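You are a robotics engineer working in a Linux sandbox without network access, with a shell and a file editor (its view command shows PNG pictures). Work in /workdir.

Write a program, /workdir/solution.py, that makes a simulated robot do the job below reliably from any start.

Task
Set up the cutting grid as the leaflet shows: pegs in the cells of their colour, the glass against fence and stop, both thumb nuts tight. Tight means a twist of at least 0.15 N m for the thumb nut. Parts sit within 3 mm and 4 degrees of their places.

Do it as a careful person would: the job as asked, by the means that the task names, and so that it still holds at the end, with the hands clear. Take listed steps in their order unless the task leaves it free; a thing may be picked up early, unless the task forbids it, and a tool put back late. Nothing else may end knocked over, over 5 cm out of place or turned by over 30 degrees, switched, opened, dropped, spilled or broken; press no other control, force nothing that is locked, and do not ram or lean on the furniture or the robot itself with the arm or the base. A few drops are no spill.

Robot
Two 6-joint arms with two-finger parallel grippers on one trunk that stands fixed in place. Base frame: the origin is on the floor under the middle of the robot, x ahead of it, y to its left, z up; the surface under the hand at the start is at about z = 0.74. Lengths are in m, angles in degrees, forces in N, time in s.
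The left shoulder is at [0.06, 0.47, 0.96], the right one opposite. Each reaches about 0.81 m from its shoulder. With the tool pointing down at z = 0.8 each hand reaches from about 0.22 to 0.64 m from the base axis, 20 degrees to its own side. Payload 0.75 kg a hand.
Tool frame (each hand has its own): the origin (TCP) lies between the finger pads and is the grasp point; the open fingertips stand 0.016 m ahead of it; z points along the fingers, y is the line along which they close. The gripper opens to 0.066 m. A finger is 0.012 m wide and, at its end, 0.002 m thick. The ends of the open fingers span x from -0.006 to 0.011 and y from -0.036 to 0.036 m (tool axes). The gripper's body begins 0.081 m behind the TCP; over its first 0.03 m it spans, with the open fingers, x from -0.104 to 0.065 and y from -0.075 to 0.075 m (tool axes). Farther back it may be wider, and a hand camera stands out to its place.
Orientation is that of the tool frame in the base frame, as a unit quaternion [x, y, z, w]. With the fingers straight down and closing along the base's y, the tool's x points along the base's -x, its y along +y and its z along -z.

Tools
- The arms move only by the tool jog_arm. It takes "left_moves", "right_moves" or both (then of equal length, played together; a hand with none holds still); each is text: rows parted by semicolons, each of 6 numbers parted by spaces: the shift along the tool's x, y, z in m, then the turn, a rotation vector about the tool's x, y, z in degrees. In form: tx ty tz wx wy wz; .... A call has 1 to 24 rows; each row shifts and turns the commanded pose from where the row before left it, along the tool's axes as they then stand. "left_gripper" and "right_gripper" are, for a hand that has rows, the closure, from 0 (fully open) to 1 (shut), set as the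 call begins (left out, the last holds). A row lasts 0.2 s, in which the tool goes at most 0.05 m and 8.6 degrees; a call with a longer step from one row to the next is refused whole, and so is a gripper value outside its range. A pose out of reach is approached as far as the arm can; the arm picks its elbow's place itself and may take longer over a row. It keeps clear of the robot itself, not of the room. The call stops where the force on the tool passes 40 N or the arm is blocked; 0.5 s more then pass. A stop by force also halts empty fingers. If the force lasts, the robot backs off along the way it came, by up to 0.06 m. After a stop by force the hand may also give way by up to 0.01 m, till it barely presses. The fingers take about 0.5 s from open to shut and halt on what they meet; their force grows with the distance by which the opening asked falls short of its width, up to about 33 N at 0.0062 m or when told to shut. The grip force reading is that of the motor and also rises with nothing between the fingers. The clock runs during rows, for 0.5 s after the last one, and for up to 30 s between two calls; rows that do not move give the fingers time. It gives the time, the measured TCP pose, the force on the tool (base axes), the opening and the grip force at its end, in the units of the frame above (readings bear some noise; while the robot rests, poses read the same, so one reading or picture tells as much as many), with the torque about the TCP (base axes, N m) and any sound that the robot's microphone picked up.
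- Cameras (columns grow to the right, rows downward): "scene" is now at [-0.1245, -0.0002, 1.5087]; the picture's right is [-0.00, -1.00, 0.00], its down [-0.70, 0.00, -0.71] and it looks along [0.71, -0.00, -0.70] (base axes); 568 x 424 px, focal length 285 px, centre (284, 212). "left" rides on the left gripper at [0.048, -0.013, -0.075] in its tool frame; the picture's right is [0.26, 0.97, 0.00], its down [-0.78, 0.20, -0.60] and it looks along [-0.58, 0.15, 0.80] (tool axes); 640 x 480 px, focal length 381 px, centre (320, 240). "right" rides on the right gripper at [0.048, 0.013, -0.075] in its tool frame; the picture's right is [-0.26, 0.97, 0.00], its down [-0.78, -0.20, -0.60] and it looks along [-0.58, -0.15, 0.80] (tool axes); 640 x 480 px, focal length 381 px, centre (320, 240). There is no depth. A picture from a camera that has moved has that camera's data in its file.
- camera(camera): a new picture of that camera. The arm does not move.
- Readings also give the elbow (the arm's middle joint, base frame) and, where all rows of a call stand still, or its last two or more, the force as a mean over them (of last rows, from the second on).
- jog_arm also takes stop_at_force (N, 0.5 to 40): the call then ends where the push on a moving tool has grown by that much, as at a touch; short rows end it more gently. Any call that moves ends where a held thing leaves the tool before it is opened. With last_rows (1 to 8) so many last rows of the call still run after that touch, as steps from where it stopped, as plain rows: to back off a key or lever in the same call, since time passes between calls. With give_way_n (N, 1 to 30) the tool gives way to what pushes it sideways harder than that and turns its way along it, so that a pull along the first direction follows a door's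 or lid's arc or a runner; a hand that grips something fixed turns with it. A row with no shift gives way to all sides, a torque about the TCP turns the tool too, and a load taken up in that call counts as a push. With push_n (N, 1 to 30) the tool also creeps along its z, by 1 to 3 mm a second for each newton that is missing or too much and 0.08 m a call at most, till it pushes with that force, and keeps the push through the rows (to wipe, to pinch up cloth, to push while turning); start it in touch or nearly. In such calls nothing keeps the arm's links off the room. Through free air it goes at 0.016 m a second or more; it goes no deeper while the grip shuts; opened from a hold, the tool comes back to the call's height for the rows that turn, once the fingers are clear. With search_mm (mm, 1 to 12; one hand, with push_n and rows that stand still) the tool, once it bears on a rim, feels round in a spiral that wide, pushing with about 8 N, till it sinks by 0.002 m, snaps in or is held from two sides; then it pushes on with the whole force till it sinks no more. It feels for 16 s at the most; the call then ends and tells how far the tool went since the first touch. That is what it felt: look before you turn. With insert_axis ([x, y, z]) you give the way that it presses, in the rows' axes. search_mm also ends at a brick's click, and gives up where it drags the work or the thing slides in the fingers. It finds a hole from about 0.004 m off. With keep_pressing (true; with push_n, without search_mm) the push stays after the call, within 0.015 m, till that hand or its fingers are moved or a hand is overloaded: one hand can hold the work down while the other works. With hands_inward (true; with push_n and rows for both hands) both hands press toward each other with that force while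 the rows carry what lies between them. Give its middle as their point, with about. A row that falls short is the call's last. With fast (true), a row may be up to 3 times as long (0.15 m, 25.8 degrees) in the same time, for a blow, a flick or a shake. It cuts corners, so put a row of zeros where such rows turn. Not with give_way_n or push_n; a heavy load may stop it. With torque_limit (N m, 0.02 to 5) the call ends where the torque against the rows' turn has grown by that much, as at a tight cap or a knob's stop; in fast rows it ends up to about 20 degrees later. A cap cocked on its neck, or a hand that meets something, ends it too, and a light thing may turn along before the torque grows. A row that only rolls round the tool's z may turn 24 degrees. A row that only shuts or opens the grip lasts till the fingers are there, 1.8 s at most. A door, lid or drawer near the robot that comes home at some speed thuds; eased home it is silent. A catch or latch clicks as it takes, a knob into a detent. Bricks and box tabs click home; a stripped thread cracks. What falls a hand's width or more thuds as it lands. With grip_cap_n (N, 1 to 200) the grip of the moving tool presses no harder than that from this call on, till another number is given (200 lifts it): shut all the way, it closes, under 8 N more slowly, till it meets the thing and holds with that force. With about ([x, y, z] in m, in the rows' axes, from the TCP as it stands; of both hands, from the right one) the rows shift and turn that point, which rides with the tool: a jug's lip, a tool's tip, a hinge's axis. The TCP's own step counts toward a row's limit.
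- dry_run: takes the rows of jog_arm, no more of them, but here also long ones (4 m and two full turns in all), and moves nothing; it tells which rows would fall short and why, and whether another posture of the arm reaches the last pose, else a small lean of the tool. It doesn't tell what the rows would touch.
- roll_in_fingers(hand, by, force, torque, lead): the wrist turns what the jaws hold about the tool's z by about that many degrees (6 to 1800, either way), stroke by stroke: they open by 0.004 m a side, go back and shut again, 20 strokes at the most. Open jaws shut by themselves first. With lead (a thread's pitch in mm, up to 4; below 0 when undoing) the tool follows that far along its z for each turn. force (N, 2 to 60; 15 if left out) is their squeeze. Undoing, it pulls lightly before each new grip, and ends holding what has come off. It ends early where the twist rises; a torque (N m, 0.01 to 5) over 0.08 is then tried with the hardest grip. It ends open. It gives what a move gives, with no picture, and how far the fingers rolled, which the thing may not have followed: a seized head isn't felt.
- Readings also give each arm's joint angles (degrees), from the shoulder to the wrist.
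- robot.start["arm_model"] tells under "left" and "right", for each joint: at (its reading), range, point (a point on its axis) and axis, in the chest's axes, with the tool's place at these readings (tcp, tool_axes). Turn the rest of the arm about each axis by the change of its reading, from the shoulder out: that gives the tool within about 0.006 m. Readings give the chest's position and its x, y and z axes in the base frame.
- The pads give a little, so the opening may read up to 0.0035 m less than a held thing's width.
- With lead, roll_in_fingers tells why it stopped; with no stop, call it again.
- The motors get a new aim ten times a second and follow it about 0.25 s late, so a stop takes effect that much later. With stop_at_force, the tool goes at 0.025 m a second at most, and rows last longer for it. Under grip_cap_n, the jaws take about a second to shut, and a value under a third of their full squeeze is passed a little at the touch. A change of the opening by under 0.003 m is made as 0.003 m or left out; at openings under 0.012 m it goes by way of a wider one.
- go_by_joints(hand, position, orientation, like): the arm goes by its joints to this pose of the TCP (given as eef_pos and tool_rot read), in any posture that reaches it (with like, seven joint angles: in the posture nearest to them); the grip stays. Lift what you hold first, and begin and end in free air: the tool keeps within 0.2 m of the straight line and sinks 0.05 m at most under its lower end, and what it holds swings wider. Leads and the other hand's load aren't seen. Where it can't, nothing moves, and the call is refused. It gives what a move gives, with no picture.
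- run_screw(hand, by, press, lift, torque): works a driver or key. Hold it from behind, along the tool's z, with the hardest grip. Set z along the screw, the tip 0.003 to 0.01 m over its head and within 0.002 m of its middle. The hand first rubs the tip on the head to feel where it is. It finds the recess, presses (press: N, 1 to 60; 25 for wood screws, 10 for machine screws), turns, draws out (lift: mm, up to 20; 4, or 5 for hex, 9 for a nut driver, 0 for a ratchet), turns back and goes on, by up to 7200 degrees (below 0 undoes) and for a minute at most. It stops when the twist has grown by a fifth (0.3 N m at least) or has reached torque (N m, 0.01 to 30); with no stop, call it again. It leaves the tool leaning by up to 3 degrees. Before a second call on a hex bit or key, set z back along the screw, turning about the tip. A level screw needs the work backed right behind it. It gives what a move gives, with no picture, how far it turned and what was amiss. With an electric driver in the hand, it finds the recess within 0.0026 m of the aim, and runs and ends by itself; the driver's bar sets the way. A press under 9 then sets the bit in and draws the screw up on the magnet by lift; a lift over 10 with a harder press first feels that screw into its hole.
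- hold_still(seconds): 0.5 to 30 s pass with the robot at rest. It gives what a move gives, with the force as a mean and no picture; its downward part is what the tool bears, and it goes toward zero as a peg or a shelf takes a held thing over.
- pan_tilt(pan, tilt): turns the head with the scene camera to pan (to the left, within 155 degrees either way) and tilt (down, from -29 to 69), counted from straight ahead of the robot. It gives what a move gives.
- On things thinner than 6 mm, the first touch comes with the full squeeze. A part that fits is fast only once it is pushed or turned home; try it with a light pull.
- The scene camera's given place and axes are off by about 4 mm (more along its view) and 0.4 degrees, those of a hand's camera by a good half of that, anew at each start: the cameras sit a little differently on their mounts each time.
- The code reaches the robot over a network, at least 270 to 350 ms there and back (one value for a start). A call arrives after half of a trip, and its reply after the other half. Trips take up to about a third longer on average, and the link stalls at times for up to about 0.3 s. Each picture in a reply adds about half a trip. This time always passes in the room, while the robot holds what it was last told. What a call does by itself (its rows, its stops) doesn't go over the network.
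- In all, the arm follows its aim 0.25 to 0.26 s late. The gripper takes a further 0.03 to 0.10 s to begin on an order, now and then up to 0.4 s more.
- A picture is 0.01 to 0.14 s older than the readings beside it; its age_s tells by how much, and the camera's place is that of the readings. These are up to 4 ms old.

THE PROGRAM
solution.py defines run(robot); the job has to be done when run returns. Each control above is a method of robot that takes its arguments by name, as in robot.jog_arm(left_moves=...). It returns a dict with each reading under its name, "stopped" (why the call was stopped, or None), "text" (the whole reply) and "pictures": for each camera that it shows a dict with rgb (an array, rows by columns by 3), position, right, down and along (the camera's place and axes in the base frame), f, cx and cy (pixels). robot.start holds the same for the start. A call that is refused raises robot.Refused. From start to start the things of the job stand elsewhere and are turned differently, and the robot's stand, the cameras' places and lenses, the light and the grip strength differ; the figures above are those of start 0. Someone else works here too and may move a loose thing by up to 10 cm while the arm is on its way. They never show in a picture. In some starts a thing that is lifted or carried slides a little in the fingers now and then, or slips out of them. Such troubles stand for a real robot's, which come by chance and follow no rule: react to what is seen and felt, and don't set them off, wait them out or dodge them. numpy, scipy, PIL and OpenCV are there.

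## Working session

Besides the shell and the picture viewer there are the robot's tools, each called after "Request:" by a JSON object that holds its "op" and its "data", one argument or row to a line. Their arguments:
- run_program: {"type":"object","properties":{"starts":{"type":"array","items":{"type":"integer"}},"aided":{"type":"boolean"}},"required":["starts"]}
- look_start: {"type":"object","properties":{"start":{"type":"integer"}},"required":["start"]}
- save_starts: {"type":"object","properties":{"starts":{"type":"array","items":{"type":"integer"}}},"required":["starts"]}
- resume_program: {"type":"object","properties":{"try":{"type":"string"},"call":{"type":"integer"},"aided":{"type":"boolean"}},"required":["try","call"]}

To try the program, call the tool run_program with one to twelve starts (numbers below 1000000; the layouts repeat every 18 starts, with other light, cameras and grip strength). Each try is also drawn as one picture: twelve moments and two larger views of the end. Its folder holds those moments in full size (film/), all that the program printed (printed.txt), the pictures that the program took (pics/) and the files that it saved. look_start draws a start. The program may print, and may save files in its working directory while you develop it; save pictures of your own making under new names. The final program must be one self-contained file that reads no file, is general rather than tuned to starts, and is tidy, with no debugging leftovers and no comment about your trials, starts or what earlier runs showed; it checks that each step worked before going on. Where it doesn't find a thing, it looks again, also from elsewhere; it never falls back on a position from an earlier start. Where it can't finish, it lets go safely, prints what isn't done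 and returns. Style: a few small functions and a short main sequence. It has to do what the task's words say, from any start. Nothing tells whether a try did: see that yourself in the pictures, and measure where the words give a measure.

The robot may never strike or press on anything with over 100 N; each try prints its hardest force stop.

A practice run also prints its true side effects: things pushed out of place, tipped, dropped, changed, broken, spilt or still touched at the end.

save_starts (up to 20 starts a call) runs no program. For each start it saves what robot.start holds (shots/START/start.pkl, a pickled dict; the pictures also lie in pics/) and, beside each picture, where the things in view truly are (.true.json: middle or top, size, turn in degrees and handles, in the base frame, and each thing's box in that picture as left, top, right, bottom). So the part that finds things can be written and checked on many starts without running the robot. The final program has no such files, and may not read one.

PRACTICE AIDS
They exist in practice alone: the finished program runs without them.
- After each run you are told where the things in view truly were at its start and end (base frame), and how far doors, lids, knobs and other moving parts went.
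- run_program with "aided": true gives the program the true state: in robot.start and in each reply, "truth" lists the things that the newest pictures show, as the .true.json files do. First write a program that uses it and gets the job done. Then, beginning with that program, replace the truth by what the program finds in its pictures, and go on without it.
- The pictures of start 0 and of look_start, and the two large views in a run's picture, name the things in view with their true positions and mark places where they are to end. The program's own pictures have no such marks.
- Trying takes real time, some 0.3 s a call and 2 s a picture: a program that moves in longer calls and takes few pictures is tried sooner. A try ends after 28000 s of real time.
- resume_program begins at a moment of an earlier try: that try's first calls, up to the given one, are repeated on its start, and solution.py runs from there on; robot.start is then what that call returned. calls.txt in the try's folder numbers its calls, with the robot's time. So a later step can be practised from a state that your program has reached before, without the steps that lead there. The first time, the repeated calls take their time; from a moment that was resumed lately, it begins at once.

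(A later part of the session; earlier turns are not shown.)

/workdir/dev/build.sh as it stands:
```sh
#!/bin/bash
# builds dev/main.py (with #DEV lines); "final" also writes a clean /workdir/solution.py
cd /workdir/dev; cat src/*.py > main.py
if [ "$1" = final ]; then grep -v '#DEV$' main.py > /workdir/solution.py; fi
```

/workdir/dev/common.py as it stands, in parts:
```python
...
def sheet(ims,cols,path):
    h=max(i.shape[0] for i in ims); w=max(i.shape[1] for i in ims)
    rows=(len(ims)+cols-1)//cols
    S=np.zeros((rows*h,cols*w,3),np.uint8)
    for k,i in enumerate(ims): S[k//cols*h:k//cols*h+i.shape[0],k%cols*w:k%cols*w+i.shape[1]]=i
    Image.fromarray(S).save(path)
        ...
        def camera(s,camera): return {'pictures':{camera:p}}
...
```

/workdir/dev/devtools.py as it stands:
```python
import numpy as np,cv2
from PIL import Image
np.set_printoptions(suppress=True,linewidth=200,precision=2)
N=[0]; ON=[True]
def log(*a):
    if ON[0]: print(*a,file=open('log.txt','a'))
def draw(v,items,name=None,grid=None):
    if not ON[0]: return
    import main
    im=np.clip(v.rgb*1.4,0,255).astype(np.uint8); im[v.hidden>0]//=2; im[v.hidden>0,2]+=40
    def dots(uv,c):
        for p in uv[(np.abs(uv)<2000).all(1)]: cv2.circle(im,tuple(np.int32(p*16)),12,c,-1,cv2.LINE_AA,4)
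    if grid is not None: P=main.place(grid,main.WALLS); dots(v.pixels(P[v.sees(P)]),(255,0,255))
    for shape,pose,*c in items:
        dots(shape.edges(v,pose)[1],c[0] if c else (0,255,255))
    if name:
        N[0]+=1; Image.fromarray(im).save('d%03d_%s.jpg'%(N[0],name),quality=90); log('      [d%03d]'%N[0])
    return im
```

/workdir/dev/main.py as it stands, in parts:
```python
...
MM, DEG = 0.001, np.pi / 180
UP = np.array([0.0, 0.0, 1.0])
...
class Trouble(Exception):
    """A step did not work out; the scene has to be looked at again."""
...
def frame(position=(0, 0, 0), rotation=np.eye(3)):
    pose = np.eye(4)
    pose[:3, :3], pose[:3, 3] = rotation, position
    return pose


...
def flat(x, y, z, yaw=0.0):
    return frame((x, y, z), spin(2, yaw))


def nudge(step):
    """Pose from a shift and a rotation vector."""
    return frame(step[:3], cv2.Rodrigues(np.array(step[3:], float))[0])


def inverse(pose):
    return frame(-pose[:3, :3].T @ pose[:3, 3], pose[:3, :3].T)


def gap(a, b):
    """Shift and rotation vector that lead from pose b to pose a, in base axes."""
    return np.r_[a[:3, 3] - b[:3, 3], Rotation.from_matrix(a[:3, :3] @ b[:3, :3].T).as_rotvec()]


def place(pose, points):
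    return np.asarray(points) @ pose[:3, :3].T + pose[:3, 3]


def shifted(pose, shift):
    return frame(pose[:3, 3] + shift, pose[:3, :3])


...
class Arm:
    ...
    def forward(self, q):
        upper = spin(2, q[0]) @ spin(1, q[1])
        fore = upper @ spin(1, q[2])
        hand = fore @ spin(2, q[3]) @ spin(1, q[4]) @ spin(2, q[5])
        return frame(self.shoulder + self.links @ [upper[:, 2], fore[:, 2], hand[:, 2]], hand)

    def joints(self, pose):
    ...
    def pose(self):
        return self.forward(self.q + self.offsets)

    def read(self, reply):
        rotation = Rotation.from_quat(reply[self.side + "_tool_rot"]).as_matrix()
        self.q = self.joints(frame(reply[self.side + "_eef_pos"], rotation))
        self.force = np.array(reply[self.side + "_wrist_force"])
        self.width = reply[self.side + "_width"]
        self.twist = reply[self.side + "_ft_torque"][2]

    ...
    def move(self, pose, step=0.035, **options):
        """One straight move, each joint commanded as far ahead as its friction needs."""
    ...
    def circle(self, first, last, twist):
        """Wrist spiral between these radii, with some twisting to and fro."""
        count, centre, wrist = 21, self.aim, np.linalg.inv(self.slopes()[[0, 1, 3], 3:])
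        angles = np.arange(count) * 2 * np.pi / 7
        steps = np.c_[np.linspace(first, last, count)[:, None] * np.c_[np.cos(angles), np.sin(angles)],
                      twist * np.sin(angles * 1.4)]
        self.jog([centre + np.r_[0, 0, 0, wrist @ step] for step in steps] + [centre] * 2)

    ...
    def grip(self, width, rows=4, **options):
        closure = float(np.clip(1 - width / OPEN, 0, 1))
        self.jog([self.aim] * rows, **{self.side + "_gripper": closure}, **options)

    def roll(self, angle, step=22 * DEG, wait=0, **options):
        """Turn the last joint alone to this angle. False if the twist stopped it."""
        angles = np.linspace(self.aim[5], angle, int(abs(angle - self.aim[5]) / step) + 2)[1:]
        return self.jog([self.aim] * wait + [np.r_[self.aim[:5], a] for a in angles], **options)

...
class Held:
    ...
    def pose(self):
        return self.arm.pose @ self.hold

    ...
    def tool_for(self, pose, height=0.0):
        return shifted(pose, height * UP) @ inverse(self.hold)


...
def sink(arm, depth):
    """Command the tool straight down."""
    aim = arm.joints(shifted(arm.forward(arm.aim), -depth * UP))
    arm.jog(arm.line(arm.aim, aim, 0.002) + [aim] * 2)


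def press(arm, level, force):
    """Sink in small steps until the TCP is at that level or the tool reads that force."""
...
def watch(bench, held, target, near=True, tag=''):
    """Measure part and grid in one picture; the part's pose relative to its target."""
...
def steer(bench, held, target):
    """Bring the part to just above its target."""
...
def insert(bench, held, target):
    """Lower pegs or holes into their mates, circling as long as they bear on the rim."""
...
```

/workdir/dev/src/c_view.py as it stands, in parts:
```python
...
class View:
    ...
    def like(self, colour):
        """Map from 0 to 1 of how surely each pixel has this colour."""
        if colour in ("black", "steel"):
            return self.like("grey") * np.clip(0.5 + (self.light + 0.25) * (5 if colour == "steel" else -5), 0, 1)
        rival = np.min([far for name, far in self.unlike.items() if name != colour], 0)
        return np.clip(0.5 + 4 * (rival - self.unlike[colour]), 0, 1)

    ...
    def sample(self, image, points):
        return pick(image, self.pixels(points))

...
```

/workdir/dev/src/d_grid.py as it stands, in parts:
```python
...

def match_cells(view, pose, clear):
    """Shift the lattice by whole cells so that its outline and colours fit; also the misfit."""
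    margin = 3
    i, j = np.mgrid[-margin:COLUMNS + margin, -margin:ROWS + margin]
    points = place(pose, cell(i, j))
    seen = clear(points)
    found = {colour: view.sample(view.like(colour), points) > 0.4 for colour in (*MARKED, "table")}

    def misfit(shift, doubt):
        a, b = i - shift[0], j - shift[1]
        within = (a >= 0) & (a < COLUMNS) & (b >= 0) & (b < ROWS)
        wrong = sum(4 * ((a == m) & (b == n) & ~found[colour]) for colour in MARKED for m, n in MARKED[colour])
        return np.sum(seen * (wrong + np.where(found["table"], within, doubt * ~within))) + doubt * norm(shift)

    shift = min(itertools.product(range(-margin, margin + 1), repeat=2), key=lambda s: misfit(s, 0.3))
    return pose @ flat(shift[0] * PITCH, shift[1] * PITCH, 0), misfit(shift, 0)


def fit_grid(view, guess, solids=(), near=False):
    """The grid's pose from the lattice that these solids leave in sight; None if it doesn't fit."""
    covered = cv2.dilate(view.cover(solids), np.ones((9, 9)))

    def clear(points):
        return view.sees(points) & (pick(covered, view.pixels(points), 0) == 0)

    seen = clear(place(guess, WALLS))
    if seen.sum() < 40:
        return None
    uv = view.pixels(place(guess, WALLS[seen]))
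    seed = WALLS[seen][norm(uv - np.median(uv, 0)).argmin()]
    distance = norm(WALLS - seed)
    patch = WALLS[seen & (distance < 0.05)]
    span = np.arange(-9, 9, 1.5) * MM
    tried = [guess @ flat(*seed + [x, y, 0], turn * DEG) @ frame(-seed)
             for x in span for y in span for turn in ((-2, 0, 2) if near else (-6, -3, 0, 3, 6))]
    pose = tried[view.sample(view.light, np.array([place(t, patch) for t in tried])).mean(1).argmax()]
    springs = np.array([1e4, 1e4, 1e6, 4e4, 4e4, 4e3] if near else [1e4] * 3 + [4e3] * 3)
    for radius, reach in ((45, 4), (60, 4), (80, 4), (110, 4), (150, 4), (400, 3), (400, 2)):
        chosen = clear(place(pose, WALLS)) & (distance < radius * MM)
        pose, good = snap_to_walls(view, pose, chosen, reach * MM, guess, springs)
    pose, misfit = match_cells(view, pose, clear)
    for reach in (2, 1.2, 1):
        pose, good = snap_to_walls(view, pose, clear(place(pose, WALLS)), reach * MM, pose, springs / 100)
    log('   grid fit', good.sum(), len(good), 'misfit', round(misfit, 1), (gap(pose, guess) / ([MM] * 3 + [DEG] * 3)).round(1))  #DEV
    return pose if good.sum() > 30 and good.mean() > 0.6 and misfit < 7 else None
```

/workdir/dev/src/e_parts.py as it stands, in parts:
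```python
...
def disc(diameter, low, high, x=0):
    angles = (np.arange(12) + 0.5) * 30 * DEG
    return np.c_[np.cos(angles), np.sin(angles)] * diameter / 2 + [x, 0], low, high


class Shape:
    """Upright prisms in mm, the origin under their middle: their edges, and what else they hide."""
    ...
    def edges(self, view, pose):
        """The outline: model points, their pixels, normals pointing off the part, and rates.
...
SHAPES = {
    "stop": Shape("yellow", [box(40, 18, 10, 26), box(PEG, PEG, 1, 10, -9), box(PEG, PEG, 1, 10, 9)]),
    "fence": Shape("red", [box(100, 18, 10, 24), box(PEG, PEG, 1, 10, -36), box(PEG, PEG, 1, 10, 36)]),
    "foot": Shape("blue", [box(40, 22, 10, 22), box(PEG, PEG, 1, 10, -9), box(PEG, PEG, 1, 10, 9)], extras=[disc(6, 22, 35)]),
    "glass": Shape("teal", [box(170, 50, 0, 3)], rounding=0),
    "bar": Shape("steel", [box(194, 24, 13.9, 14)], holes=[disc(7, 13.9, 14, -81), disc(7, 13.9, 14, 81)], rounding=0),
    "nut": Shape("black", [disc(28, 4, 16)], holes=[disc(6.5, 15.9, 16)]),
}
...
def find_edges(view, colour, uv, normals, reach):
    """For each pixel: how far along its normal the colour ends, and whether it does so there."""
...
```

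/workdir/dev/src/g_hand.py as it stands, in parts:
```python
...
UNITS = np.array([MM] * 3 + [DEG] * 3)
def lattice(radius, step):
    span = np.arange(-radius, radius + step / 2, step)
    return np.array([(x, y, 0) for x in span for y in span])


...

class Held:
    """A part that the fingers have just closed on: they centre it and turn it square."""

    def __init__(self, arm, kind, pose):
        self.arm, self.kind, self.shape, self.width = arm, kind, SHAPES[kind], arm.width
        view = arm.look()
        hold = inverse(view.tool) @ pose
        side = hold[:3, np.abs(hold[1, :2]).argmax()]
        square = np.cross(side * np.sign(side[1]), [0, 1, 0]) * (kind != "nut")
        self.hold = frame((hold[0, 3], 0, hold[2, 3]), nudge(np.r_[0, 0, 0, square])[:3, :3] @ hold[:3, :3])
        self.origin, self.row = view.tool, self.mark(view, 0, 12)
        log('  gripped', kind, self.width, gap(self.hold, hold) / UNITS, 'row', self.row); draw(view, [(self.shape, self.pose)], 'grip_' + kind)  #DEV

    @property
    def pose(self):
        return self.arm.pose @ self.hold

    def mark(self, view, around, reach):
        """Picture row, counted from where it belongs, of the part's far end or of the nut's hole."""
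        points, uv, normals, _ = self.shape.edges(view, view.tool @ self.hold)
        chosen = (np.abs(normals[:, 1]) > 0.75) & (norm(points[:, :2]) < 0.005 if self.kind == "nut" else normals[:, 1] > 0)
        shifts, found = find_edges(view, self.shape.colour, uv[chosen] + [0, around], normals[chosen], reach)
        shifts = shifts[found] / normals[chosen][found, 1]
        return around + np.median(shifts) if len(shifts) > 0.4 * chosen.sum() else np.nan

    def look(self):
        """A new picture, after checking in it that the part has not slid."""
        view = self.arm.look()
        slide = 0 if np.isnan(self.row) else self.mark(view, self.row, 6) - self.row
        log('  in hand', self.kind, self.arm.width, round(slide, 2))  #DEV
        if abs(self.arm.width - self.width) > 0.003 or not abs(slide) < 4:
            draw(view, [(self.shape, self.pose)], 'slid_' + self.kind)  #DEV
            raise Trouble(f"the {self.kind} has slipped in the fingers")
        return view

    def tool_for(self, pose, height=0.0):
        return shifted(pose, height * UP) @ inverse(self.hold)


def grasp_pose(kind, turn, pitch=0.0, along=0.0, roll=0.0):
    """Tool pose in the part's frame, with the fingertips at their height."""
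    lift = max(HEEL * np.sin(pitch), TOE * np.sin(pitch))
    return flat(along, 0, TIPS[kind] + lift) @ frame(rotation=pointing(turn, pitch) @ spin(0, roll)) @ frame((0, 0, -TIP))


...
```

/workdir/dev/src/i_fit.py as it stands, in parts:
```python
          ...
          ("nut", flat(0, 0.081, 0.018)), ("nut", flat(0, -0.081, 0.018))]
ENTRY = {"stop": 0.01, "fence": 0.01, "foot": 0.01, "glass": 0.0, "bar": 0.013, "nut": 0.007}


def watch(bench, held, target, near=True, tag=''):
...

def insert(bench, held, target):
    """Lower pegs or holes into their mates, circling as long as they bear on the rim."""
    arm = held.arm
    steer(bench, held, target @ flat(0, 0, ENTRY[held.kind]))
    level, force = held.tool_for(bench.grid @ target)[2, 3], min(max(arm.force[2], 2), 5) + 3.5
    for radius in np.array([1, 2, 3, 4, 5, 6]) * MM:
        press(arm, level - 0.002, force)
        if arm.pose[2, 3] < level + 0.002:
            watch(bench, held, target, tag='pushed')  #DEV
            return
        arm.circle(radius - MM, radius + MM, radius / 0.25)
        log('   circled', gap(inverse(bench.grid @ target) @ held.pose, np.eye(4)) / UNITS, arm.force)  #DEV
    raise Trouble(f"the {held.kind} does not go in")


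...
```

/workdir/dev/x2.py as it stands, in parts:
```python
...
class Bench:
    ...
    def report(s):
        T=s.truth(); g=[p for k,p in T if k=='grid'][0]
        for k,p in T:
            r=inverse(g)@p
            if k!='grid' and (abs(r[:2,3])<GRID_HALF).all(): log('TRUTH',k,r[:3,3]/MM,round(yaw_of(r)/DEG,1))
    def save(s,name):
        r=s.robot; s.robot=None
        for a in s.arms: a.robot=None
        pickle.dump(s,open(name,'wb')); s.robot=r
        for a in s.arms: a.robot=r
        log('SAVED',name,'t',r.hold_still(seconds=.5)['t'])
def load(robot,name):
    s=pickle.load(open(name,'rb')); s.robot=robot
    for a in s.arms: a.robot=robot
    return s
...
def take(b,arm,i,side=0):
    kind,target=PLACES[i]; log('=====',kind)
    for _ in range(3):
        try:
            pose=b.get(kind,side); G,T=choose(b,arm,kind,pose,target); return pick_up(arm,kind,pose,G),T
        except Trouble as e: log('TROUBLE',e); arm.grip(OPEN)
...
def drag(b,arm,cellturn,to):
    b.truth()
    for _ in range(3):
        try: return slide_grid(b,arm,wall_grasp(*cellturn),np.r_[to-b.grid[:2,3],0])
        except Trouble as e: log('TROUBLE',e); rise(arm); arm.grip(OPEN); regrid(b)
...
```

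```bash
cd /workdir/dev; W=230 ./lg 035 | grep -v "grid fit" | sed 's/0\.748\]//'
```

```text
===== nut
  locate nut 0.58 0.71 [-9.36 -4.15  0.   -0.    0.   13.47]
  locate nut 0.96 0.9 [ 0.23 -0.05  0.    0.   -0.   -0.13]
  at grasp [-0.91 -0.31 -0.21  0.07  0.23  0.03] [-1.7 -1.4  4. ]
  cross grip True 0.027
  gripped nut 0.027 [ 0.   -0.06  0.    0.    0.    0.  ] row -0.03642742012521739
  in hand nut 0.027 0.07
  in hand nut 0.027 -0.02
  wide miss [-0.58 -2.03 31.96 -0.16 -0.03 -0.07] [-10.7 -11.5  -0.2]
  in hand nut 0.027 -0.07
  hover miss [-0.12  2.14  7.28  0.45 -0.15  0.05] [-0.6  1.8  4. ]
  in hand nut 0.027 -0.09
  low miss [-0.72 -0.29  0.68 -0.21  0.2   0.03] [-2.8 -1.9  2.8]
  in hand nut 0.027 -0.05
  low miss [ 0.45 -0.73  0.58 -0.33  0.01  0.12] [-12.7 -13.4   0.7]
  in hand nut 0.027 -0.08
  low miss [ 1.05  0.06  0.57 -0.14 -0.06 -0.21] [-6.8 -7.7  1.2]
   press 7.0 [-3.7 -4.4  3.2]
   press 5.0 [-4.6 -2.7  5.8]
   press 4.8 [ 1.9  2.4 10.8]
  in hand nut 0.027 0.37
  on miss [-0.05  0.76  5.16  0.13  0.08 -0.34] [ 1.9  2.4 10.8]
on miss [-0.05  0.76  5.16] F [ 1.9  2.4 10.8] tw -0.03 0.027 q6 -57.7 -57.8 ([0.371, -0.064, , -91.0) ([0.453, -0.065, 0.788], -28.0)
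hold [-0.2   0.   20.21]
first miss [1.15 0.26 4.18] F [ 6.7  7.8 11.3] tw -0.03 0.0273 q6 121.6 122.2 ([0.371, -0.064, , -91.0) ([0.453, -0.065, 0.787], 153.0)
open miss [ 0.56  0.08 -1.71] F [5.7 5.4 3.4] tw -0.07 0.036 q6 -117.2 -117.8 ([0.371, -0.064, , -91.0) ([0.453, -0.065, 0.787], 153.0)
stroke 0 True miss [-0.11 -1.12 -1.24] F [-5.5 -6.8  0.3] tw 0.08 0.0252 q6 121.5 122.2 ([0.371, -0.064, , -92.0) ([0.452, -0.067, 0.788], -90.0)
open miss [-0.74 -0.43 -1.18] F [ 0.4 -1.   0.2] tw 0.03 0.0362 q6 -117.8 -117.8 ([0.371, -0.064, , -92.0) ([0.452, -0.066, 0.787], -90.0)
stroke 1 True miss [-0.56 -1.46 -1.18] F [-0.8 -0.5 -1.1] tw 0.02 0.0252 q6 121.4 122.2 ([0.371, -0.065, , -92.0) ([0.452, -0.067, 0.787], 38.0)
open miss [-0.89 -0.99 -0.74] F [-4.1 -5.1 -1.2] tw -0.01 0.0362 q6 -117.3 -117.8 ([0.371, -0.065, , -92.0) ([0.452, -0.067, 0.786], 38.0)
stroke 2 True miss [-1.32 -0.06  0.4 ] F [ 2.1  3.5 -0.5] tw -0.03 0.0252 q6 121.5 122.2 ([0.371, -0.065, , -92.0) ([0.452, -0.067, 0.787], 171.0)
open miss [-1.21 -0.97  0.32] F [ 3.7  3.3 -1.2] tw -0.06 0.0362 q6 -117.6 -117.8 ([0.371, -0.065, , -92.0) ([0.452, -0.067, 0.785], 171.0)
stroke 3 True miss [ 0.58 -1.69  0.82] F [-7.5 -8.6 -0.7] tw 0.08 0.027 q6 121.3 122.2 ([0.371, -0.064, , -92.0) ([0.452, -0.066, 0.786], -68.0)
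open miss [1.06 0.04 3.14] F [ 6.1  5.9 -1.7] tw 0.0 0.036 q6 -117.4 -117.8 ([0.371, -0.064, , -92.0) ([0.452, -0.066, 0.785], -68.0)
stroke 4 True miss [-0.45  0.41  2.85] F [9.  9.4 0. ] tw 0.03 0.0261 q6 121.5 122.2 ([0.372, -0.063, , -92.0) ([0.452, -0.066, 0.785], 52.0)
open miss [-0.77  1.34  4.47] F [ 5.   5.6 -0.7] tw -0.01 0.036 q6 -117.5 -117.8 ([0.372, -0.063, , -92.0) ([0.453, -0.065, 0.784], 53.0)
stroke 5 True miss [ 0.39 -0.15  5.5 ] F [ 1.3 -0.3 -0.6] tw 0.08 0.0252 q6 121.5 122.2 ([0.372, -0.063, , -91.0) ([0.452, -0.065, 0.785], 175.0)
open miss [0.52 0.61 5.97] F [ 1.3  1.2 -0.5] tw -0.01 0.0362 q6 -117.3 -117.8 ([0.372, -0.063, , -91.0) ([0.453, -0.065, 0.783], 175.0)
stroke 6 True miss [-0.18  1.65  6.37] F [-1.3 -3.3  0.1] tw -0.03 0.0252 q6 121.5 122.2 ([0.372, -0.062, , -91.0) ([0.453, -0.066, 0.784], -54.0)
open miss [-0.2   2.26  6.32] F [4.3 4.5 0.7] tw -0.04 0.0362 q6 -117.4 -117.8 ([0.372, -0.062, , -91.0) ([0.453, -0.065, 0.783], -54.0)
stroke 7 True miss [0.13 0.35 6.22] F [3.4 4.1 1.9] tw 0.05 0.027 q6 121.4 122.2 ([0.372, -0.063, , -91.0) ([0.452, -0.065, 0.783], 69.0)
open miss [-0.06  0.25  5.88] F [-8.1 -7.5 -1.3] tw 0.01 0.036 q6 -117.5 -117.8 ([0.372, -0.063, , -91.0) ([0.453, -0.065, 0.782], 69.0)
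stroke 8 False miss [-0.53  0.6   6.44] F [-8.9 -8.5 -1.5] tw -0.18 0.0252 q6 45.1 45.1 ([0.372, -0.063, , -91.0) ([0.452, -0.065, 0.782], -63.0)
open miss [0.03 0.93 6.51] F [0.1 0.4 0.4] tw 0.0 0.036 q6 14.8 15.1 ([0.372, -0.063, , -91.0) ([0.453, -0.065, 0.782], -63.0)
tight miss [0.27 0.83 6.51] F [-2.3 -2.4  0.3] tw 0.07 0.0267 q6 15.1 16.6 ([0.372, -0.063, , -91.0) ([0.453, -0.065, 0.782], -63.0)
tight miss [0.34 0.98 6.41] F [2.7 3.  2.5] tw 0.21 0.0267 q6 16.0 18.1 ([0.372, -0.063, , -91.0) ([0.453, -0.065, 0.782], -64.0)
tight miss [0.41 1.12 6.41] F [2.4 2.8 1.8] tw 0.19 0.027 q6 17.7 19.6 ([0.372, -0.063, , -91.0) ([0.453, -0.065, 0.782], -65.0)
tight miss [0.51 0.99 6.37] F [-2.9 -3.9 -0.2] tw 0.19 0.027 q6 19.4 21.1 ([0.372, -0.063, , -92.0) ([0.453, -0.065, 0.782], -65.0)
tight miss [0.62 1.16 6.1 ] F [8.6 8.4 4.2] tw 0.19 0.027 q6 20.5 22.6 ([0.372, -0.063, , -92.0) ([0.453, -0.065, 0.782], -66.0)
tight miss [0.58 1.15 6.17] F [4.8 4.3 1.2] tw 0.13 0.027 q6 22.7 24.1 ([0.372, -0.063, , -92.0) ([0.453, -0.065, 0.782], -66.0)
tight miss [0.79 1.17 6.07] F [7.2 9.3 4.2] tw 0.17 0.027 q6 23.9 25.6 ([0.372, -0.063, , -92.0) ([0.453, -0.065, 0.782], -66.0)
tight miss [0.75 1.17 6.13] F [-2.6 -2.5 -0.2] tw 0.21 0.027 q6 25.3 27.1 ([0.372, -0.063, , -92.0) ([0.453, -0.065, 0.782], -67.0)
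tight miss [0.77 1.13 6.13] F [-3.4 -4.3  0.5] tw 0.16 0.027 q6 27.4 28.6 ([0.372, -0.063, , -92.0) ([0.453, -0.065, 0.782], -67.0)
tight miss [0.81 1.05 6.13] F [-2.  -3.7  0.2] tw 0.12 0.027 q6 29.0 30.1 ([0.372, -0.063, , -92.0) ([0.453, -0.065, 0.782], -67.0)
tight miss [1.09 1.39 5.99] F [11.2 11.6  4.6] tw 0.16 0.027 q6 30.2 31.6 ([0.372, -0.063, , -92.0) ([0.453, -0.065, 0.782], -68.0)
tight miss [0.45 0.38 6.58] F [ -8.7 -10.5   0.2] tw 0.16 0.027 q6 31.5 33.1 ([0.371, -0.063, , -92.0) ([0.452, -0.065, 0.782], -68.0)
tight miss [0.63 0.55 6.37] F [2.1 2.7 0.7] tw 0.17 0.027 q6 32.8 34.6 ([0.371, -0.063, , -92.0) ([0.452, -0.065, 0.782], -68.0)
tight miss [0.8  0.71 6.27] F [1.7 2.1 1.3] tw 0.16 0.0267 q6 34.6 36.1 ([0.371, -0.063, , -92.0) ([0.452, -0.065, 0.782], -68.0)
tight miss [0.81 0.77 6.27] F [-2.8 -3.7  0.2] tw 0.1 0.0267 q6 36.4 37.6 ([0.371, -0.063, , -92.0) ([0.452, -0.065, 0.782], -68.0)
tight miss [1.13 0.95 6.23] F [-3.1 -2.2  0.6] tw 0.08 0.0267 q6 38.0 39.1 ([0.371, -0.063, , -92.0) ([0.452, -0.065, 0.782], -68.0)
released miss [1.04 0.92 6.23] F [-2.  -1.3  0.5] tw 0.03 0.0397 q6 38.4 39.1 ([0.371, -0.063, , -92.0) ([0.452, -0.065, 0.782], -68.0)
TRUTH fence [-80.48 -44.84 -10.  ] 180.0
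TRUTH stop [-117.07   -0.09  -10.  ] 90.0
TRUTH foot [ -0.17 -81.06 -10.  ] -0.0
TRUTH foot [ -0.83  81.02 -10.  ] 179.0
TRUTH bar [0. 0. 4.] -90.0
TRUTH nut [-0.83 81.02 18.  ] 24.0
```

```bash
cd /workdir/dev; sed -n '468,477p' ../runs/035_start4/calls.txt; grep -n "right_gripper': 1.0" ../runs/035_start4/jog.txt | tail -n 1 | cut -c1-200
cat > ../solution.py <<'E'
import sys; sys.path.insert(0,'/workdir/dev')
from x2 import *
def run(robot):
    b=load(robot,'/workdir/runs/027_start4/s3.pkl'); L,arm=b.arms
    arm.read(robot.start); arm.aim=arm.q.copy(); arm.aim[5]=15.1*DEG
    def state(tag,cam=True):
        r=robot.camera(camera='right') if cam else {'truth':[]}
        log(tag,(arm.pose[:3,3]/MM).round(1),'F',arm.force,'tw',arm.twist,arm.width,'q6',round(arm.q[5]/DEG,1),'lag',round((arm.aim-arm.q)[5]/DEG,1),*[(t['centre'],t['yaw']) for t in r['truth'] if ('nut' in t['name'] and t['centre'][2]>.76) or 'waffle' in t['name']])
    state('start')
    for step,n in ((3,5),(6,4),(10,3)):
        for k in range(n):
            arm.roll(arm.aim[5]+step*DEG); state('tight %d'%step,k==n-1)
            if arm.width<.02: return
        arm.grip(.036); state('open'); arm.roll(15*DEG); arm.grip(0,rows=5); state('shut')
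    arm.grip(.04,rows=4); state('released')
E
```

```text
468 894.5 s jog_arm
469 894.8 s camera
470 896.4 s jog_arm
471 897.7 s jog_arm
472 898.0 s camera
473 900.0 s jog_arm
474 901.0 s jog_arm
475 902.7 s jog_arm
476 903.0 s camera
477 904.4 s jog_arm
66:right 5 aim [47.49 63.41 46.06 -1.68 66.69 15.12] lag [ 0.02  0.13  0.09  0.02 -0.07  0.78] [447.2 -69.7 800.7] [-8.  -9.   0.1] 0.02 0.0267 {'right_gripper': 1.0} None []
```

Request:
{"op": "resume_program", "data": {
  "try": "035_start4",
  "call": 473,
  "aided": true
}}

```text
start 4: the program ran to its end; ended at 936 s after 33 calls; force stops 0; side effects: none; picture: runs/036_start4/film.png
truly, at the start (base frame, m): waffle cutting grid middle [0.402, -0.096, 0.748], turned -94.0 degrees; squaring fence middle [0.443, 0.325, 0.752], turned 139.0 degrees; glass stop middle [0.46, 0.143, 0.753], turned -167.0 degrees; bar foot middle [0.37, 0.182, 0.757], turned -91.0 degrees; bar foot middle [0.31, -0.416, 0.757], turned -27.0 degrees; long teal glass strip middle [0.556, 0.21, 0.759], turned -90.0 degrees; guide bar middle [0.54, -0.361, 0.747], turned 28.0 degrees; thumb nut middle [0.433, -0.283, 0.748], turned -176.0 degrees; thumb nut middle [0.326, -0.297, 0.748], turned 140.0 degrees; strip rest middle [0.556, 0.21, 0.749], turned -90.0 degrees
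truly, at the end (base frame, m): waffle cutting grid middle [0.375, -0.06, 0.748], turned -92.0 degrees; squaring fence middle [0.332, 0.022, 0.758], turned 88.0 degrees; glass stop middle [0.379, 0.057, 0.759], turned -92.0 degrees; bar foot middle [0.456, -0.062, 0.763], turned 88.0 degrees; long teal glass strip middle [0.556, 0.208, 0.759], turned -91.0 degrees; guide bar middle [0.376, -0.06, 0.767], turned 89.0 degrees; thumb nut middle [0.456, -0.062, 0.782], turned -65.0 degrees; thumb nut middle [0.326, -0.297, 0.748], turned 140.0 degrees; strip rest middle [0.556, 0.209, 0.749], turned -90.0 degrees; cutting grid leaflet middle [0.757, 0.005, 0.873], turned -75.0 degrees
```

```bash
cd /workdir/dev; W=230 ./lg 036 | sed 's/0\.748\]//'
```

```text
start [447.2 -69.8 800.6] F [-8.5 -7.3 -0.9] tw 0.03 0.0267 q6 14.3 lag 0.8 ([0.372, -0.063, , -91.0) ([0.453, -0.065, 0.782], -63.0)
tight 3 [447.4 -69.7 800.5] F [7.9 8.8 3.2] tw 0.28 0.0267 q6 15.7 lag 2.4
tight 3 [447.4 -69.7 800.3] F [0.7 1.  2.3] tw 0.23 0.027 q6 18.8 lag 2.3
tight 3 [447.4 -69.7 800.3] F [1.8 1.7 1.3] tw 0.25 0.027 q6 22.0 lag 2.1
tight 3 [447.5 -69.7 800.3] F [1.1 0.3 1.3] tw 0.2 0.027 q6 25.4 lag 1.7
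tight 3 [447.6 -69.7 800.3] F [2.1 2.  1.2] tw 0.15 0.027 q6 28.2 lag 1.9 ([0.372, -0.063, , -91.0) ([0.453, -0.065, 0.782], -64.0)
open [447.6 -69.6 800.4] F [-8.5 -8.8 -0.1] tw 0.04 0.036 q6 29.2 lag 0.9 ([0.372, -0.063, , -91.0) ([0.453, -0.065, 0.782], -64.0)
shut [447.8 -69.4 800.5] F [-2.1 -1.2  0.3] tw 0.01 0.0267 q6 14.1 lag 0.9 ([0.372, -0.063, , -91.0) ([0.453, -0.065, 0.782], -64.0)
tight 6 [448.2 -69.3 800.3] F [6.3 7.2 2.6] tw 0.23 0.027 q6 19.0 lag 2.0
tight 6 [448.  -69.4 800.1] F [-3.4 -5.1 -1. ] tw 0.24 0.027 q6 25.0 lag 2.0
tight 6 [447.8 -69.5 800. ] F [-2.8 -3.   0.4] tw 0.18 0.027 q6 31.2 lag 1.8
tight 6 [448.1 -69.7 799.5] F [ 9.7 11.   3.1] tw 0.05 0.0264 q6 37.8 lag 1.2 ([0.372, -0.063, , -91.0) ([0.453, -0.065, 0.782], -65.0)
open [447.8 -69.9 799.2] F [3.6 3.7 0. ] tw -0.03 0.036 q6 38.1 lag 0.9 ([0.372, -0.063, , -91.0) ([0.453, -0.065, 0.782], -65.0)
shut [446.6 -70.6 799.8] F [-7.6 -7.   0.3] tw 0.01 0.0264 q6 13.9 lag 1.1 ([0.372, -0.063, , -92.0) ([0.453, -0.065, 0.782], -65.0)
tight 10 [446.4 -70.2 799.5] F [6.7 6.6 5.2] tw 0.3 0.0267 q6 22.8 lag 2.2
tight 10 [444.8 -69.2 799.4] F [-1.6  0.1  2.2] tw 0.12 0.0252 q6 33.4 lag 1.6
tight 10 [444.2 -68.7 799.6] F [-1.5  0.4  2.2] tw 0.3 0.0246 q6 42.7 lag 2.3 ([0.376, -0.06, , -92.0) ([0.457, -0.063, 0.782], -66.0)
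open [445.3 -69.4 799.4] F [-2.8 -2.7  0.9] tw 0.0 0.0354 q6 43.8 lag 1.2 ([0.376, -0.06, , -92.0) ([0.457, -0.063, 0.782], -65.0)
shut [446.7 -70.4 799.9] F [-7.7 -7.3  0.3] tw -0.05 0.0249 q6 14.1 lag 0.9 ([0.375, -0.06, , -92.0) ([0.457, -0.061, 0.782], -65.0)
released [446.7 -69.7 799. ] F [0.3 0.7 0.7] tw 0.0 0.0397 q6 14.0 lag 1.0 ([0.375, -0.06, , -92.0) ([0.456, -0.062, 0.782], -65.0)
```

```bash
cd /workdir/dev; cat > ../solution.py <<'E'
import sys; sys.path.insert(0,'/workdir/dev')
from x2 import *
import devtools
def run(robot):
    b=load(robot,'/workdir/runs/027_start4/s3.pkl'); L,R=b.arms
    held,T=take(b,R,7,-1)
    arm=R
    T=T@flat(0,0,0,arm.joints(held.tool_for(b.grid@T))[5]+60*DEG)
    def state(tag):
        r=robot.camera(camera='right'); devtools.ON[0]=True
        log(tag,'miss',gap(inverse(b.grid@T)@held.pose,np.eye(4))[:3]/MM,'F',arm.force,'tw',arm.twist,arm.width,*[(t['centre'],t['yaw']) for t in r['truth'] if ('nut' in t['name'] and t['centre'][2]>.76) or 'guide' in t['name'] or 'foot' in t['name']]); devtools.ON[0]=False
        return [t['centre'][2] for t in r['truth'] if 'guide' in t['name']]
    for off in (4,3.2,2.6,2,1.5,1):
        steer(b,held,T@flat(off*MM,0,.007))
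        press(arm,held.tool_for(b.grid@T)[2,3],min(max(arm.force[2],2),5)+2.5)
        watch(b,held,T,tag='on'); state('on %s'%off)
        arm.roll(arm.aim[5]+120*DEG,step=10*DEG); watch(b,held,T,tag='on');state('first')
        arm.move(shifted(arm.pose,.006*UP),step=.003); z=state('lifted')
        if z and z[0]>.7675: break
    arm.move(shifted(arm.pose,-.006*UP),step=.003); arm.grip(.04)
E
```

```text
(no output)
```

Request:
{"op": "resume_program", "data": {
  "try": "027_start4",
  "call": 375,
  "aided": true
}}

```text
start 4: the program crashed; ended at 748 s after 21 calls; force stops 0; side effects: cg nut1 is still touched; picture: runs/037_start4/film.png
truly, at the start (base frame, m): waffle cutting grid middle [0.402, -0.096, 0.748], turned -94.0 degrees; squaring fence middle [0.443, 0.325, 0.752], turned 139.0 degrees; glass stop middle [0.46, 0.143, 0.753], turned -167.0 degrees; bar foot middle [0.37, 0.182, 0.757], turned -91.0 degrees; bar foot middle [0.31, -0.416, 0.757], turned -27.0 degrees; long teal glass strip middle [0.556, 0.21, 0.759], turned -90.0 degrees; guide bar middle [0.54, -0.361, 0.747], turned 28.0 degrees; thumb nut middle [0.433, -0.283, 0.748], turned -176.0 degrees; thumb nut middle [0.326, -0.297, 0.748], turned 140.0 degrees; strip rest middle [0.556, 0.21, 0.749], turned -90.0 degrees
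truly, at the end (base frame, m): waffle cutting grid middle [0.371, -0.064, 0.748], turned -92.0 degrees; squaring fence middle [0.328, 0.018, 0.758], turned 88.0 degrees; glass stop middle [0.374, 0.053, 0.759], turned -92.0 degrees; bar foot middle [0.29, -0.062, 0.763], turned -91.0 degrees; long teal glass strip middle [0.556, 0.208, 0.759], turned -91.0 degrees; guide bar middle [0.37, -0.064, 0.767], turned 89.0 degrees; thumb nut middle [0.433, -0.283, 0.748], turned -176.0 degrees; thumb nut middle [0.286, -0.059, 0.823], turned 167.0 degrees; strip rest middle [0.556, 0.209, 0.749], turned -90.0 degrees
Traceback (most recent call last):
  File "solution.py", line 14, in run
    steer(b,held,T@flat(off*MM,0,.007))
    ~~~~~^^^^^^^^^^^^^^^^^^^^^^^^^^^^^^
  File "/workdir/dev/main.py", line 829, in steer
    watch(bench, held, target, near=False, tag='wide')
    ~~~~~^^^^^^^^^^^^^^^^^^^^^^^^^^^^^^^^^^^^^^^^^^^^^
  File "/workdir/dev/main.py", line 813, in watch
    view = held.look()
  File "/workdir/dev/main.py", line 663, in look
    raise Trouble(f"the {self.kind} has slipped in the fingers")
main.Trouble: the nut has slipped in the fingers
```

```bash
cd /workdir/dev; W=230 ./lg 037 | grep "^on\|^first\|^lifted"
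```

```text
(no output)
```

```bash
cd /workdir/dev; ./lg 037; cut -c1-200 ../runs/037_start4/jog.txt | tail -n 4; python - <<'E'
from common import *
import glob
ims=[np.array(Image.open(f)) for f in sorted(glob.glob('/workdir/runs/037_start4/d0*.jpg'))]
sheet([cv2.resize(i[60:300,180:440],None,fx=1.8,fy=1.8) for i in ims],4,'v.png')
E
```

```text
===== nut
  locate nut 0.53 0.77 [-10.19  -3.27  -0.    -0.     0.   -15.19]
  locate nut 0.99 0.9 [ 0.59 -0.59  0.    0.   -0.   -0.68]
  at grasp [-0.68  0.23  0.2   0.08 -0.02  0.13] [2.3 2.  5.1]
  cross grip True 0.027
  gripped nut 0.027 [0.   0.42 0.   0.   0.   0.  ] row 6.803909280936256
  in hand nut 0.027 0.54
  in hand nut 0.027 nan
right 6 aim [ 35.23  31.5  118.95  -2.25  25.75 -57.85] lag [ 0.15 -0.06 -0.27  0.06 -0.09  0.21] [ 314.4 -302.4  760. ] [-3.5 -3.   3.2] -0.04 0.027 {'right_gripper': 1.0} None []
right 7 aim [ 35.23  23.62 117.82  -2.25  31.88 -57.85] lag [ 0.16 -1.49 -0.86  0.04  0.27  0.45] [ 318.3 -300.   796. ] [-0.1 -0.8 -8.1] 0.06 0.027 {} None []
right 6 aim [ 35.23  16.28 115.76  -2.25  40.74 -57.85] lag [ 0.11 -1.37 -1.1  -0.35  0.32  0.59] [ 318.8 -298.4  842.3] [-1.1 -0.5 -8.6] 0.04 0.027 {} None []
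right 11 aim [ 63.42  42.73  76.53  -2.48  56.56 -56.91] lag [ 0.08  0.08 -1.34  0.05  0.39 -0.07] [281.  -62.5 834.4] [ -5.3 -12.    0.3] 0.0 0.027 {} None []
```

View /workdir/dev/v.png

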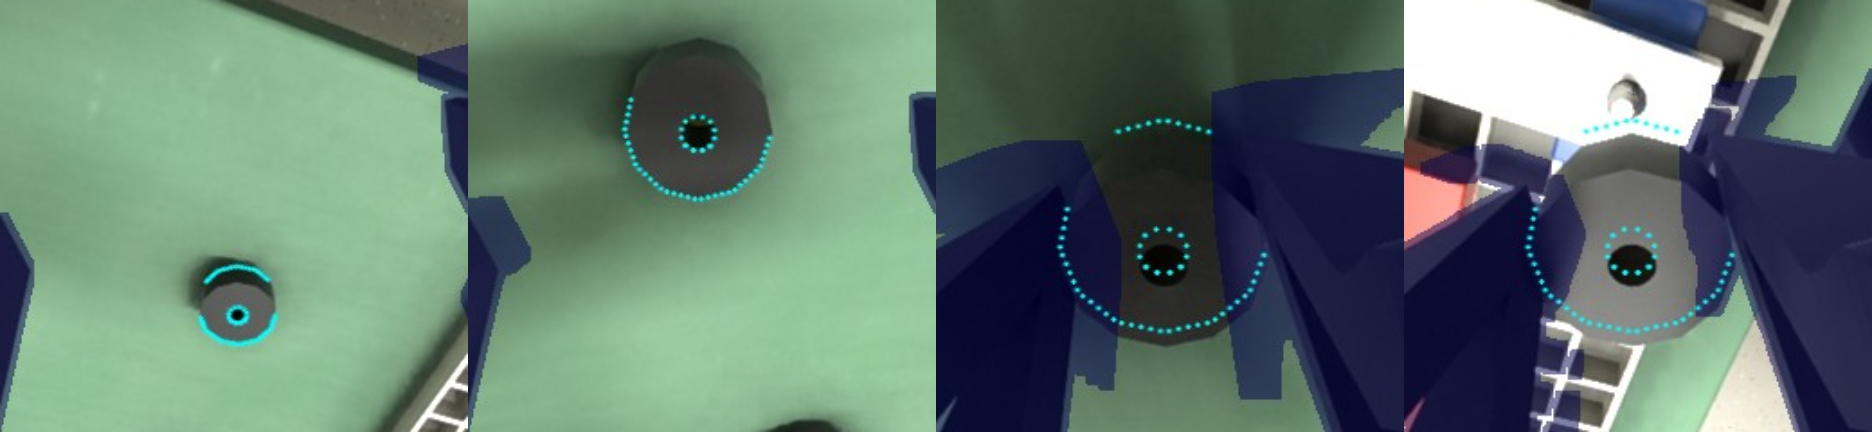

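```bash
cd /workdir/dev; python - <<'E'
p='src/g_hand.py'; s=open(p).read()
a=s.index('class Held'); b=s.index('def grasp_pose')
s=s[:a]+'''class Held:
    """A part that the fingers have just closed on: they centre it and turn it square."""

    def __init__(self, arm, kind, pose):
        self.arm, self.kind, self.shape, self.width = arm, kind, SHAPES[kind], arm.width
        view = arm.look()
        hold = inverse(view.tool) @ pose
        side = hold[:3, np.abs(hold[1, :2]).argmax()]
        square = np.cross(side * np.sign(side[1]), [0, 1, 0]) * (kind != "nut")
        self.hold = frame((hold[0, 3], 0, hold[2, 3]), nudge(np.r_[0, 0, 0, square])[:3, :3] @ hold[:3, :3])
        self.origin, self.row = view.tool, self.far_end(view, 0, 12)
        log('  gripped', kind, self.width, gap(self.hold, hold) / UNITS, 'row', self.row); draw(view, [(self.shape, self.pose)], 'grip_' + kind)  #DEV

    @property
    def pose(self):
        return self.arm.pose @ self.hold

    def far_end(self, view, around, reach):
        """Picture rows by which the end that points away from the camera lies beyond its place."""
        _, uv, normals, _ = self.shape.edges(view, view.tool @ self.hold)
        end = normals[:, 1] > 0.75
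        shifts, found = find_edges(view, self.shape.colour, uv[end] + [0, around], normals[end], reach)
        shifts = shifts[found] / normals[end][found, 1]
        return around + np.median(shifts) if len(shifts) > 0.4 * end.sum() else np.nan

    def in_place(self, view):
        """Whether the part still sits as gripped. A nut is followed by its hole."""
        if self.kind == "nut":
            hole, depth = find_hole(view, view.tool @ self.hold)
            self.hold[0, 3] = place(inverse(view.tool), hole)[0]
            log('  hole', place(inverse(view.tool), hole) / MM, round(depth, 2))  #DEV
            return depth > 0.2 and abs(self.hold[0, 3]) < 0.004
        log('  in hand', self.kind, self.arm.width, round(self.far_end(view, self.row, 6) - self.row, 2) if self.row == self.row else None)  #DEV
        return np.isnan(self.row) or abs(self.far_end(view, self.row, 6) - self.row) < 4

    def look(self):
        view = self.arm.look()
        if abs(self.arm.width - self.width) > 0.003 or not self.in_place(view):
            draw(view, [(self.shape, self.pose)], 'slid_' + self.kind)  #DEV
            raise Trouble(f"the {self.kind} has slipped in the fingers")
        return view

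    def tool_for(self, pose, height=0.0):
        return shifted(pose, height * UP) @ inverse(self.hold)


'''+s[b:]
open(p,'w').write(s)
p='src/e_parts.py'; s=open(p).read()
s=s.replace('Shape("steel"','Shape("grey"').replace('Shape("black"','Shape("grey"')
s=s.rstrip('\n')+'''


def find_hole(view, nut):
    """Middle of the dark hole in the top of a nut that is near this pose, and how dark it is."""
    spots = lattice(0.005, 0.0002) + SHAPES["nut"].size[2] * UP + 0.004 * UP
    ring = np.c_[disc(2, 0, 0)[0], np.zeros(12)]
    depth = sum(sign * view.sample(view.light, place(nut, spots[:, None] + radius * MM * ring)).mean(1) / 2
                for radius, sign in ((2.2, -1), (2.9, -1), (3.6, 1), (4.3, 1)))
    return place(nut, spots[depth.argmax()]), depth.max()


'''
s=s.replace('SHAPES["nut"].size[2] * UP + 0.004 * UP','0.016 * UP')
open(p,'w').write(s)
p='src/c_view.py'; s=open(p).read()
a=s.index('        if colour in ("black"'); b=s.index('        rival =')
s=s[:a]+s[b:]
open(p,'w').write(s)
E
./build.sh
```

```text
(no output)
```

Request:
{"op": "resume_program", "data": {
  "try": "027_start4",
  "call": 375,
  "aided": true
}}

```text
start 4: the program ran to its end; ended at 872 s after 108 calls; force stops 0; side effects: none; picture: runs/038_start4/film.png
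truly, at the start (base frame, m): waffle cutting grid middle [0.402, -0.096, 0.748], turned -94.0 degrees; squaring fence middle [0.443, 0.325, 0.752], turned 139.0 degrees; glass stop middle [0.46, 0.143, 0.753], turned -167.0 degrees; bar foot middle [0.37, 0.182, 0.757], turned -91.0 degrees; bar foot middle [0.31, -0.416, 0.757], turned -27.0 degrees; long teal glass strip middle [0.556, 0.21, 0.759], turned -90.0 degrees; guide bar middle [0.54, -0.361, 0.747], turned 28.0 degrees; thumb nut middle [0.433, -0.283, 0.748], turned -176.0 degrees; thumb nut middle [0.326, -0.297, 0.748], turned 140.0 degrees; strip rest middle [0.556, 0.21, 0.749], turned -90.0 degrees
truly, at the end (base frame, m): waffle cutting grid middle [0.371, -0.063, 0.748], turned -92.0 degrees; squaring fence middle [0.328, 0.019, 0.758], turned 88.0 degrees; glass stop middle [0.374, 0.054, 0.759], turned -92.0 degrees; bar foot middle [0.29, -0.06, 0.763], turned -92.0 degrees; bar foot middle [0.452, -0.065, 0.763], turned 88.0 degrees; long teal glass strip middle [0.556, 0.208, 0.759], turned -91.0 degrees; guide bar middle [0.371, -0.063, 0.767], turned 88.0 degrees; thumb nut middle [0.433, -0.283, 0.748], turned -176.0 degrees; thumb nut middle [0.29, -0.06, 0.788], turned 48.0 degrees; strip rest middle [0.556, 0.209, 0.749], turned -90.0 degrees
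```

```bash
cd /workdir/dev; W=230 ./lg 038 | grep "^on\|^first\|^lifted\|hole\|locate"
```

```text
  locate nut 0.54 0.68 [ -9.99  -3.26   0.    -0.     0.   -15.55]
  locate nut 0.98 0.9 [ 0.31 -0.54  0.    0.   -0.   -0.27]
  hole [-0.44 -0.52  3.79] 1.0
  hole [-0.49 -0.47  3.8 ] 1.55
  hole [-0.54 -0.47  3.8 ] 1.62
  hole [-0.6  -0.47  3.8 ] 1.64
  hole [-0.38 -0.39  3.8 ] 1.6
  hole [-0.43 -0.47  3.8 ] 1.63
  hole [-0.48 -0.47  3.8 ] 1.64
on 4 miss [ 3.34 -2.18  6.45] F [-0.6 -2.5  7.5] tw -0.02 0.027 ([0.29, -0.062, 0.763], -91.0) ([0.37, -0.064, 0.767], 89.0) ([0.288, -0.058, 0.789], 167.0)
first miss [ 1.43 -4.94  6.49] F [-0.7 -2.7  6.8] tw 0.06 0.027 ([0.29, -0.062, 0.763], -92.0) ([0.452, -0.066, 0.763], 88.0) ([0.37, -0.064, 0.767], 89.0) ([0.291, -0.057, 0.789], 48.0)
lifted miss [ 1.5  -5.64  9.52] F [ 4.4  7.4 -3.2] tw 0.02 0.027 ([0.29, -0.062, 0.763], -92.0) ([0.452, -0.066, 0.763], 88.0) ([0.37, -0.064, 0.767], 89.0) ([0.291, -0.056, 0.792], 47.0)
on 3.2 miss [ 2.95 -1.34  6.33] F [-0.4  0.4  7.9] tw 0.0 0.027 ([0.29, -0.062, 0.763], -92.0) ([0.37, -0.064, 0.767], 89.0) ([0.288, -0.059, 0.789], 168.0)
first miss [ 1.26 -2.6   6.3 ] F [1.5 1.  8.3] tw 0.07 0.027 ([0.29, -0.062, 0.763], -92.0) ([0.452, -0.066, 0.763], 88.0) ([0.37, -0.064, 0.767], 89.0) ([0.29, -0.059, 0.789], 48.0)
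lifted miss [ 0.61 -2.76  8.64] F [ 0.3 -1.6 -6.4] tw -0.02 0.027 ([0.29, -0.062, 0.763], -92.0) ([0.452, -0.066, 0.763], 88.0) ([0.37, -0.064, 0.767], 89.0) ([0.29, -0.059, 0.791], 48.0)
on 2.6 miss [ 2.64 -1.67  6.29] F [-1.7 -2.3  5.9] tw -0.04 0.027 ([0.29, -0.062, 0.763], -92.0) ([0.37, -0.064, 0.767], 89.0) ([0.289, -0.059, 0.789], 168.0)
first miss [ 1.37 -3.25  6.35] F [-1.5 -4.7  4.4] tw 0.03 0.027 ([0.29, -0.062, 0.763], -92.0) ([0.452, -0.066, 0.763], 88.0) ([0.37, -0.064, 0.767], 89.0) ([0.29, -0.059, 0.789], 48.0)
lifted miss [ 0.62 -4.32  9.17] F [-1.1 -3.3 -6.4] tw 0.01 0.027 ([0.29, -0.062, 0.763], -92.0) ([0.452, -0.066, 0.763], 88.0) ([0.37, -0.064, 0.767], 89.0) ([0.29, -0.057, 0.792], 48.0)
on 2 miss [ 1.25 -0.55  5.72] F [-0.8 -3.8  5.8] tw -0.03 0.027 ([0.289, -0.061, 0.764], -91.0) ([0.37, -0.064, 0.767], 89.0) ([0.289, -0.061, 0.788], 167.0)
first miss [ 0.01 -1.04  5.24] F [2.4 1.7 7.4] tw 0.02 0.027 ([0.29, -0.061, 0.764], -92.0) ([0.452, -0.066, 0.763], 88.0) ([0.37, -0.064, 0.767], 89.0) ([0.29, -0.061, 0.788], 48.0)
lifted miss [-0.43 -0.88  7.05] F [-0.8 -2.4 -8.4] tw 0.0 0.027 ([0.29, -0.061, 0.765], -92.0) ([0.452, -0.066, 0.763], 88.0) ([0.37, -0.063, 0.768], 89.0) ([0.29, -0.061, 0.79], 47.0)
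```

```bash
cd /workdir/dev; python - <<'E'
p='src/i_fit.py'; s=open(p).read()
s=s.rstrip('\n')+'''


def regrip(arm, angle):
    """Take the nut anew with the wrist turned back to this angle."""
    arm.grip(0.036, rows=3)
    arm.roll(angle)
    arm.grip(0)
    if arm.width < 0.022:
        raise Trouble("the nut got out of the fingers")


def tighten(arm, angle):
    """Twist on from this wrist angle; whether the nut resists with the torque that is asked for."""
    regrip(arm, angle)
    twists = []
    for _ in range(3):
        arm.roll(arm.aim[5] + 4 * DEG)
        twists.append(arm.twist)
    log('  twists', twists, arm.width, (arm.aim - arm.q)[5] / DEG)  #DEV
    return np.mean(sorted(twists)[1:]) > TIGHT


def screw(bench, held, target):
    """Start the nut on its stud, run it down stroke by stroke and tighten it."""
    arm = held.arm
    steer(bench, held, target @ flat(0, 0, ENTRY["nut"]))
    hover, entry = arm.forward(arm.aim)[2, 3], held.tool_for(bench.grid @ target, ENTRY["nut"])[2, 3]
    force = gentle_force(arm)
    for radius in (1 * MM, 2.5 * MM):
        press(arm, entry - 0.003, force)
        log('  on stud', (arm.pose[2, 3] - entry) / MM, arm.force)  #DEV
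        if radius < 2 * MM or arm.pose[2, 3] > entry - 1.2 * MM:
            arm.circle(radius - MM, radius + MM, 0)
        arm.roll(arm.aim[5] + 90 * DEG, step=10 * DEG)
    log('  started', (arm.pose[2, 3] - entry) / MM, arm.force, arm.width)  #DEV
    sink(arm, arm.forward(arm.aim)[2, 3] - hover + 0.005)
    end = arm.aim[5]
    for _ in range(16):
        regrip(arm, end - 240 * DEG)
        ran = arm.roll(end, step=10.1 * DEG, torque_limit=0.13)
        log('  stroke', ran, round((arm.q[5] - end) / DEG + 240), gap(held.pose, bench.grid @ target)[:3] / MM, arm.width, arm.twist)  #DEV
        if not ran:
            angle = arm.q[5] - 40 * DEG
            if [tighten(arm, angle) for _ in range(3)].count(True) >= 2:
                return
    raise Trouble("the nut does not get tight")

'''
s=s.replace("min(max(arm.force[2], 2), 5) + 3.5","gentle_force(arm)")
s=s.replace('''def insert(''','''def gentle_force(arm):
    """Force reading at which the hovering tool would press lightly."""
    return np.clip(arm.force[2], 2, 5) + 3.5


def insert(''')
s=s.replace('''"nut": 0.007}
''','''"nut": 0.007}
TIGHT = 0.19                                             # 0.15 N m and the wrist's own friction
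''')
open(p,'w').write(s)
p='src/d_grid.py'; s=open(p).read()
s=s.replace('''    pose, misfit = match_cells(view, pose, clear)
''','''    pose, misfit = match_cells(view, pose, clear, 0 if near else 3)
''').replace('''def match_cells(view, pose, clear):''','''def match_cells(view, pose, clear, most):''').replace("itertools.product(range(-margin, margin + 1), repeat=2)","itertools.product(range(-most, most + 1), repeat=2)")
open(p,'w').write(s)
E
cat > ../solution.py <<'E'
import sys; sys.path.insert(0,'/workdir/dev')
from x2 import *
def run(robot):
    b=load(robot,'/workdir/runs/027_start4/s1.pkl'); L,R=b.arms
    drag(b,R,(13,5,np.pi),np.array([.335,.035])); b.report(); b.save('s1.pkl')
    step(b,L,4,0,lay_glass); b.report(); b.save('s2.pkl')
E
./build.sh
```

```text
(no output)
```

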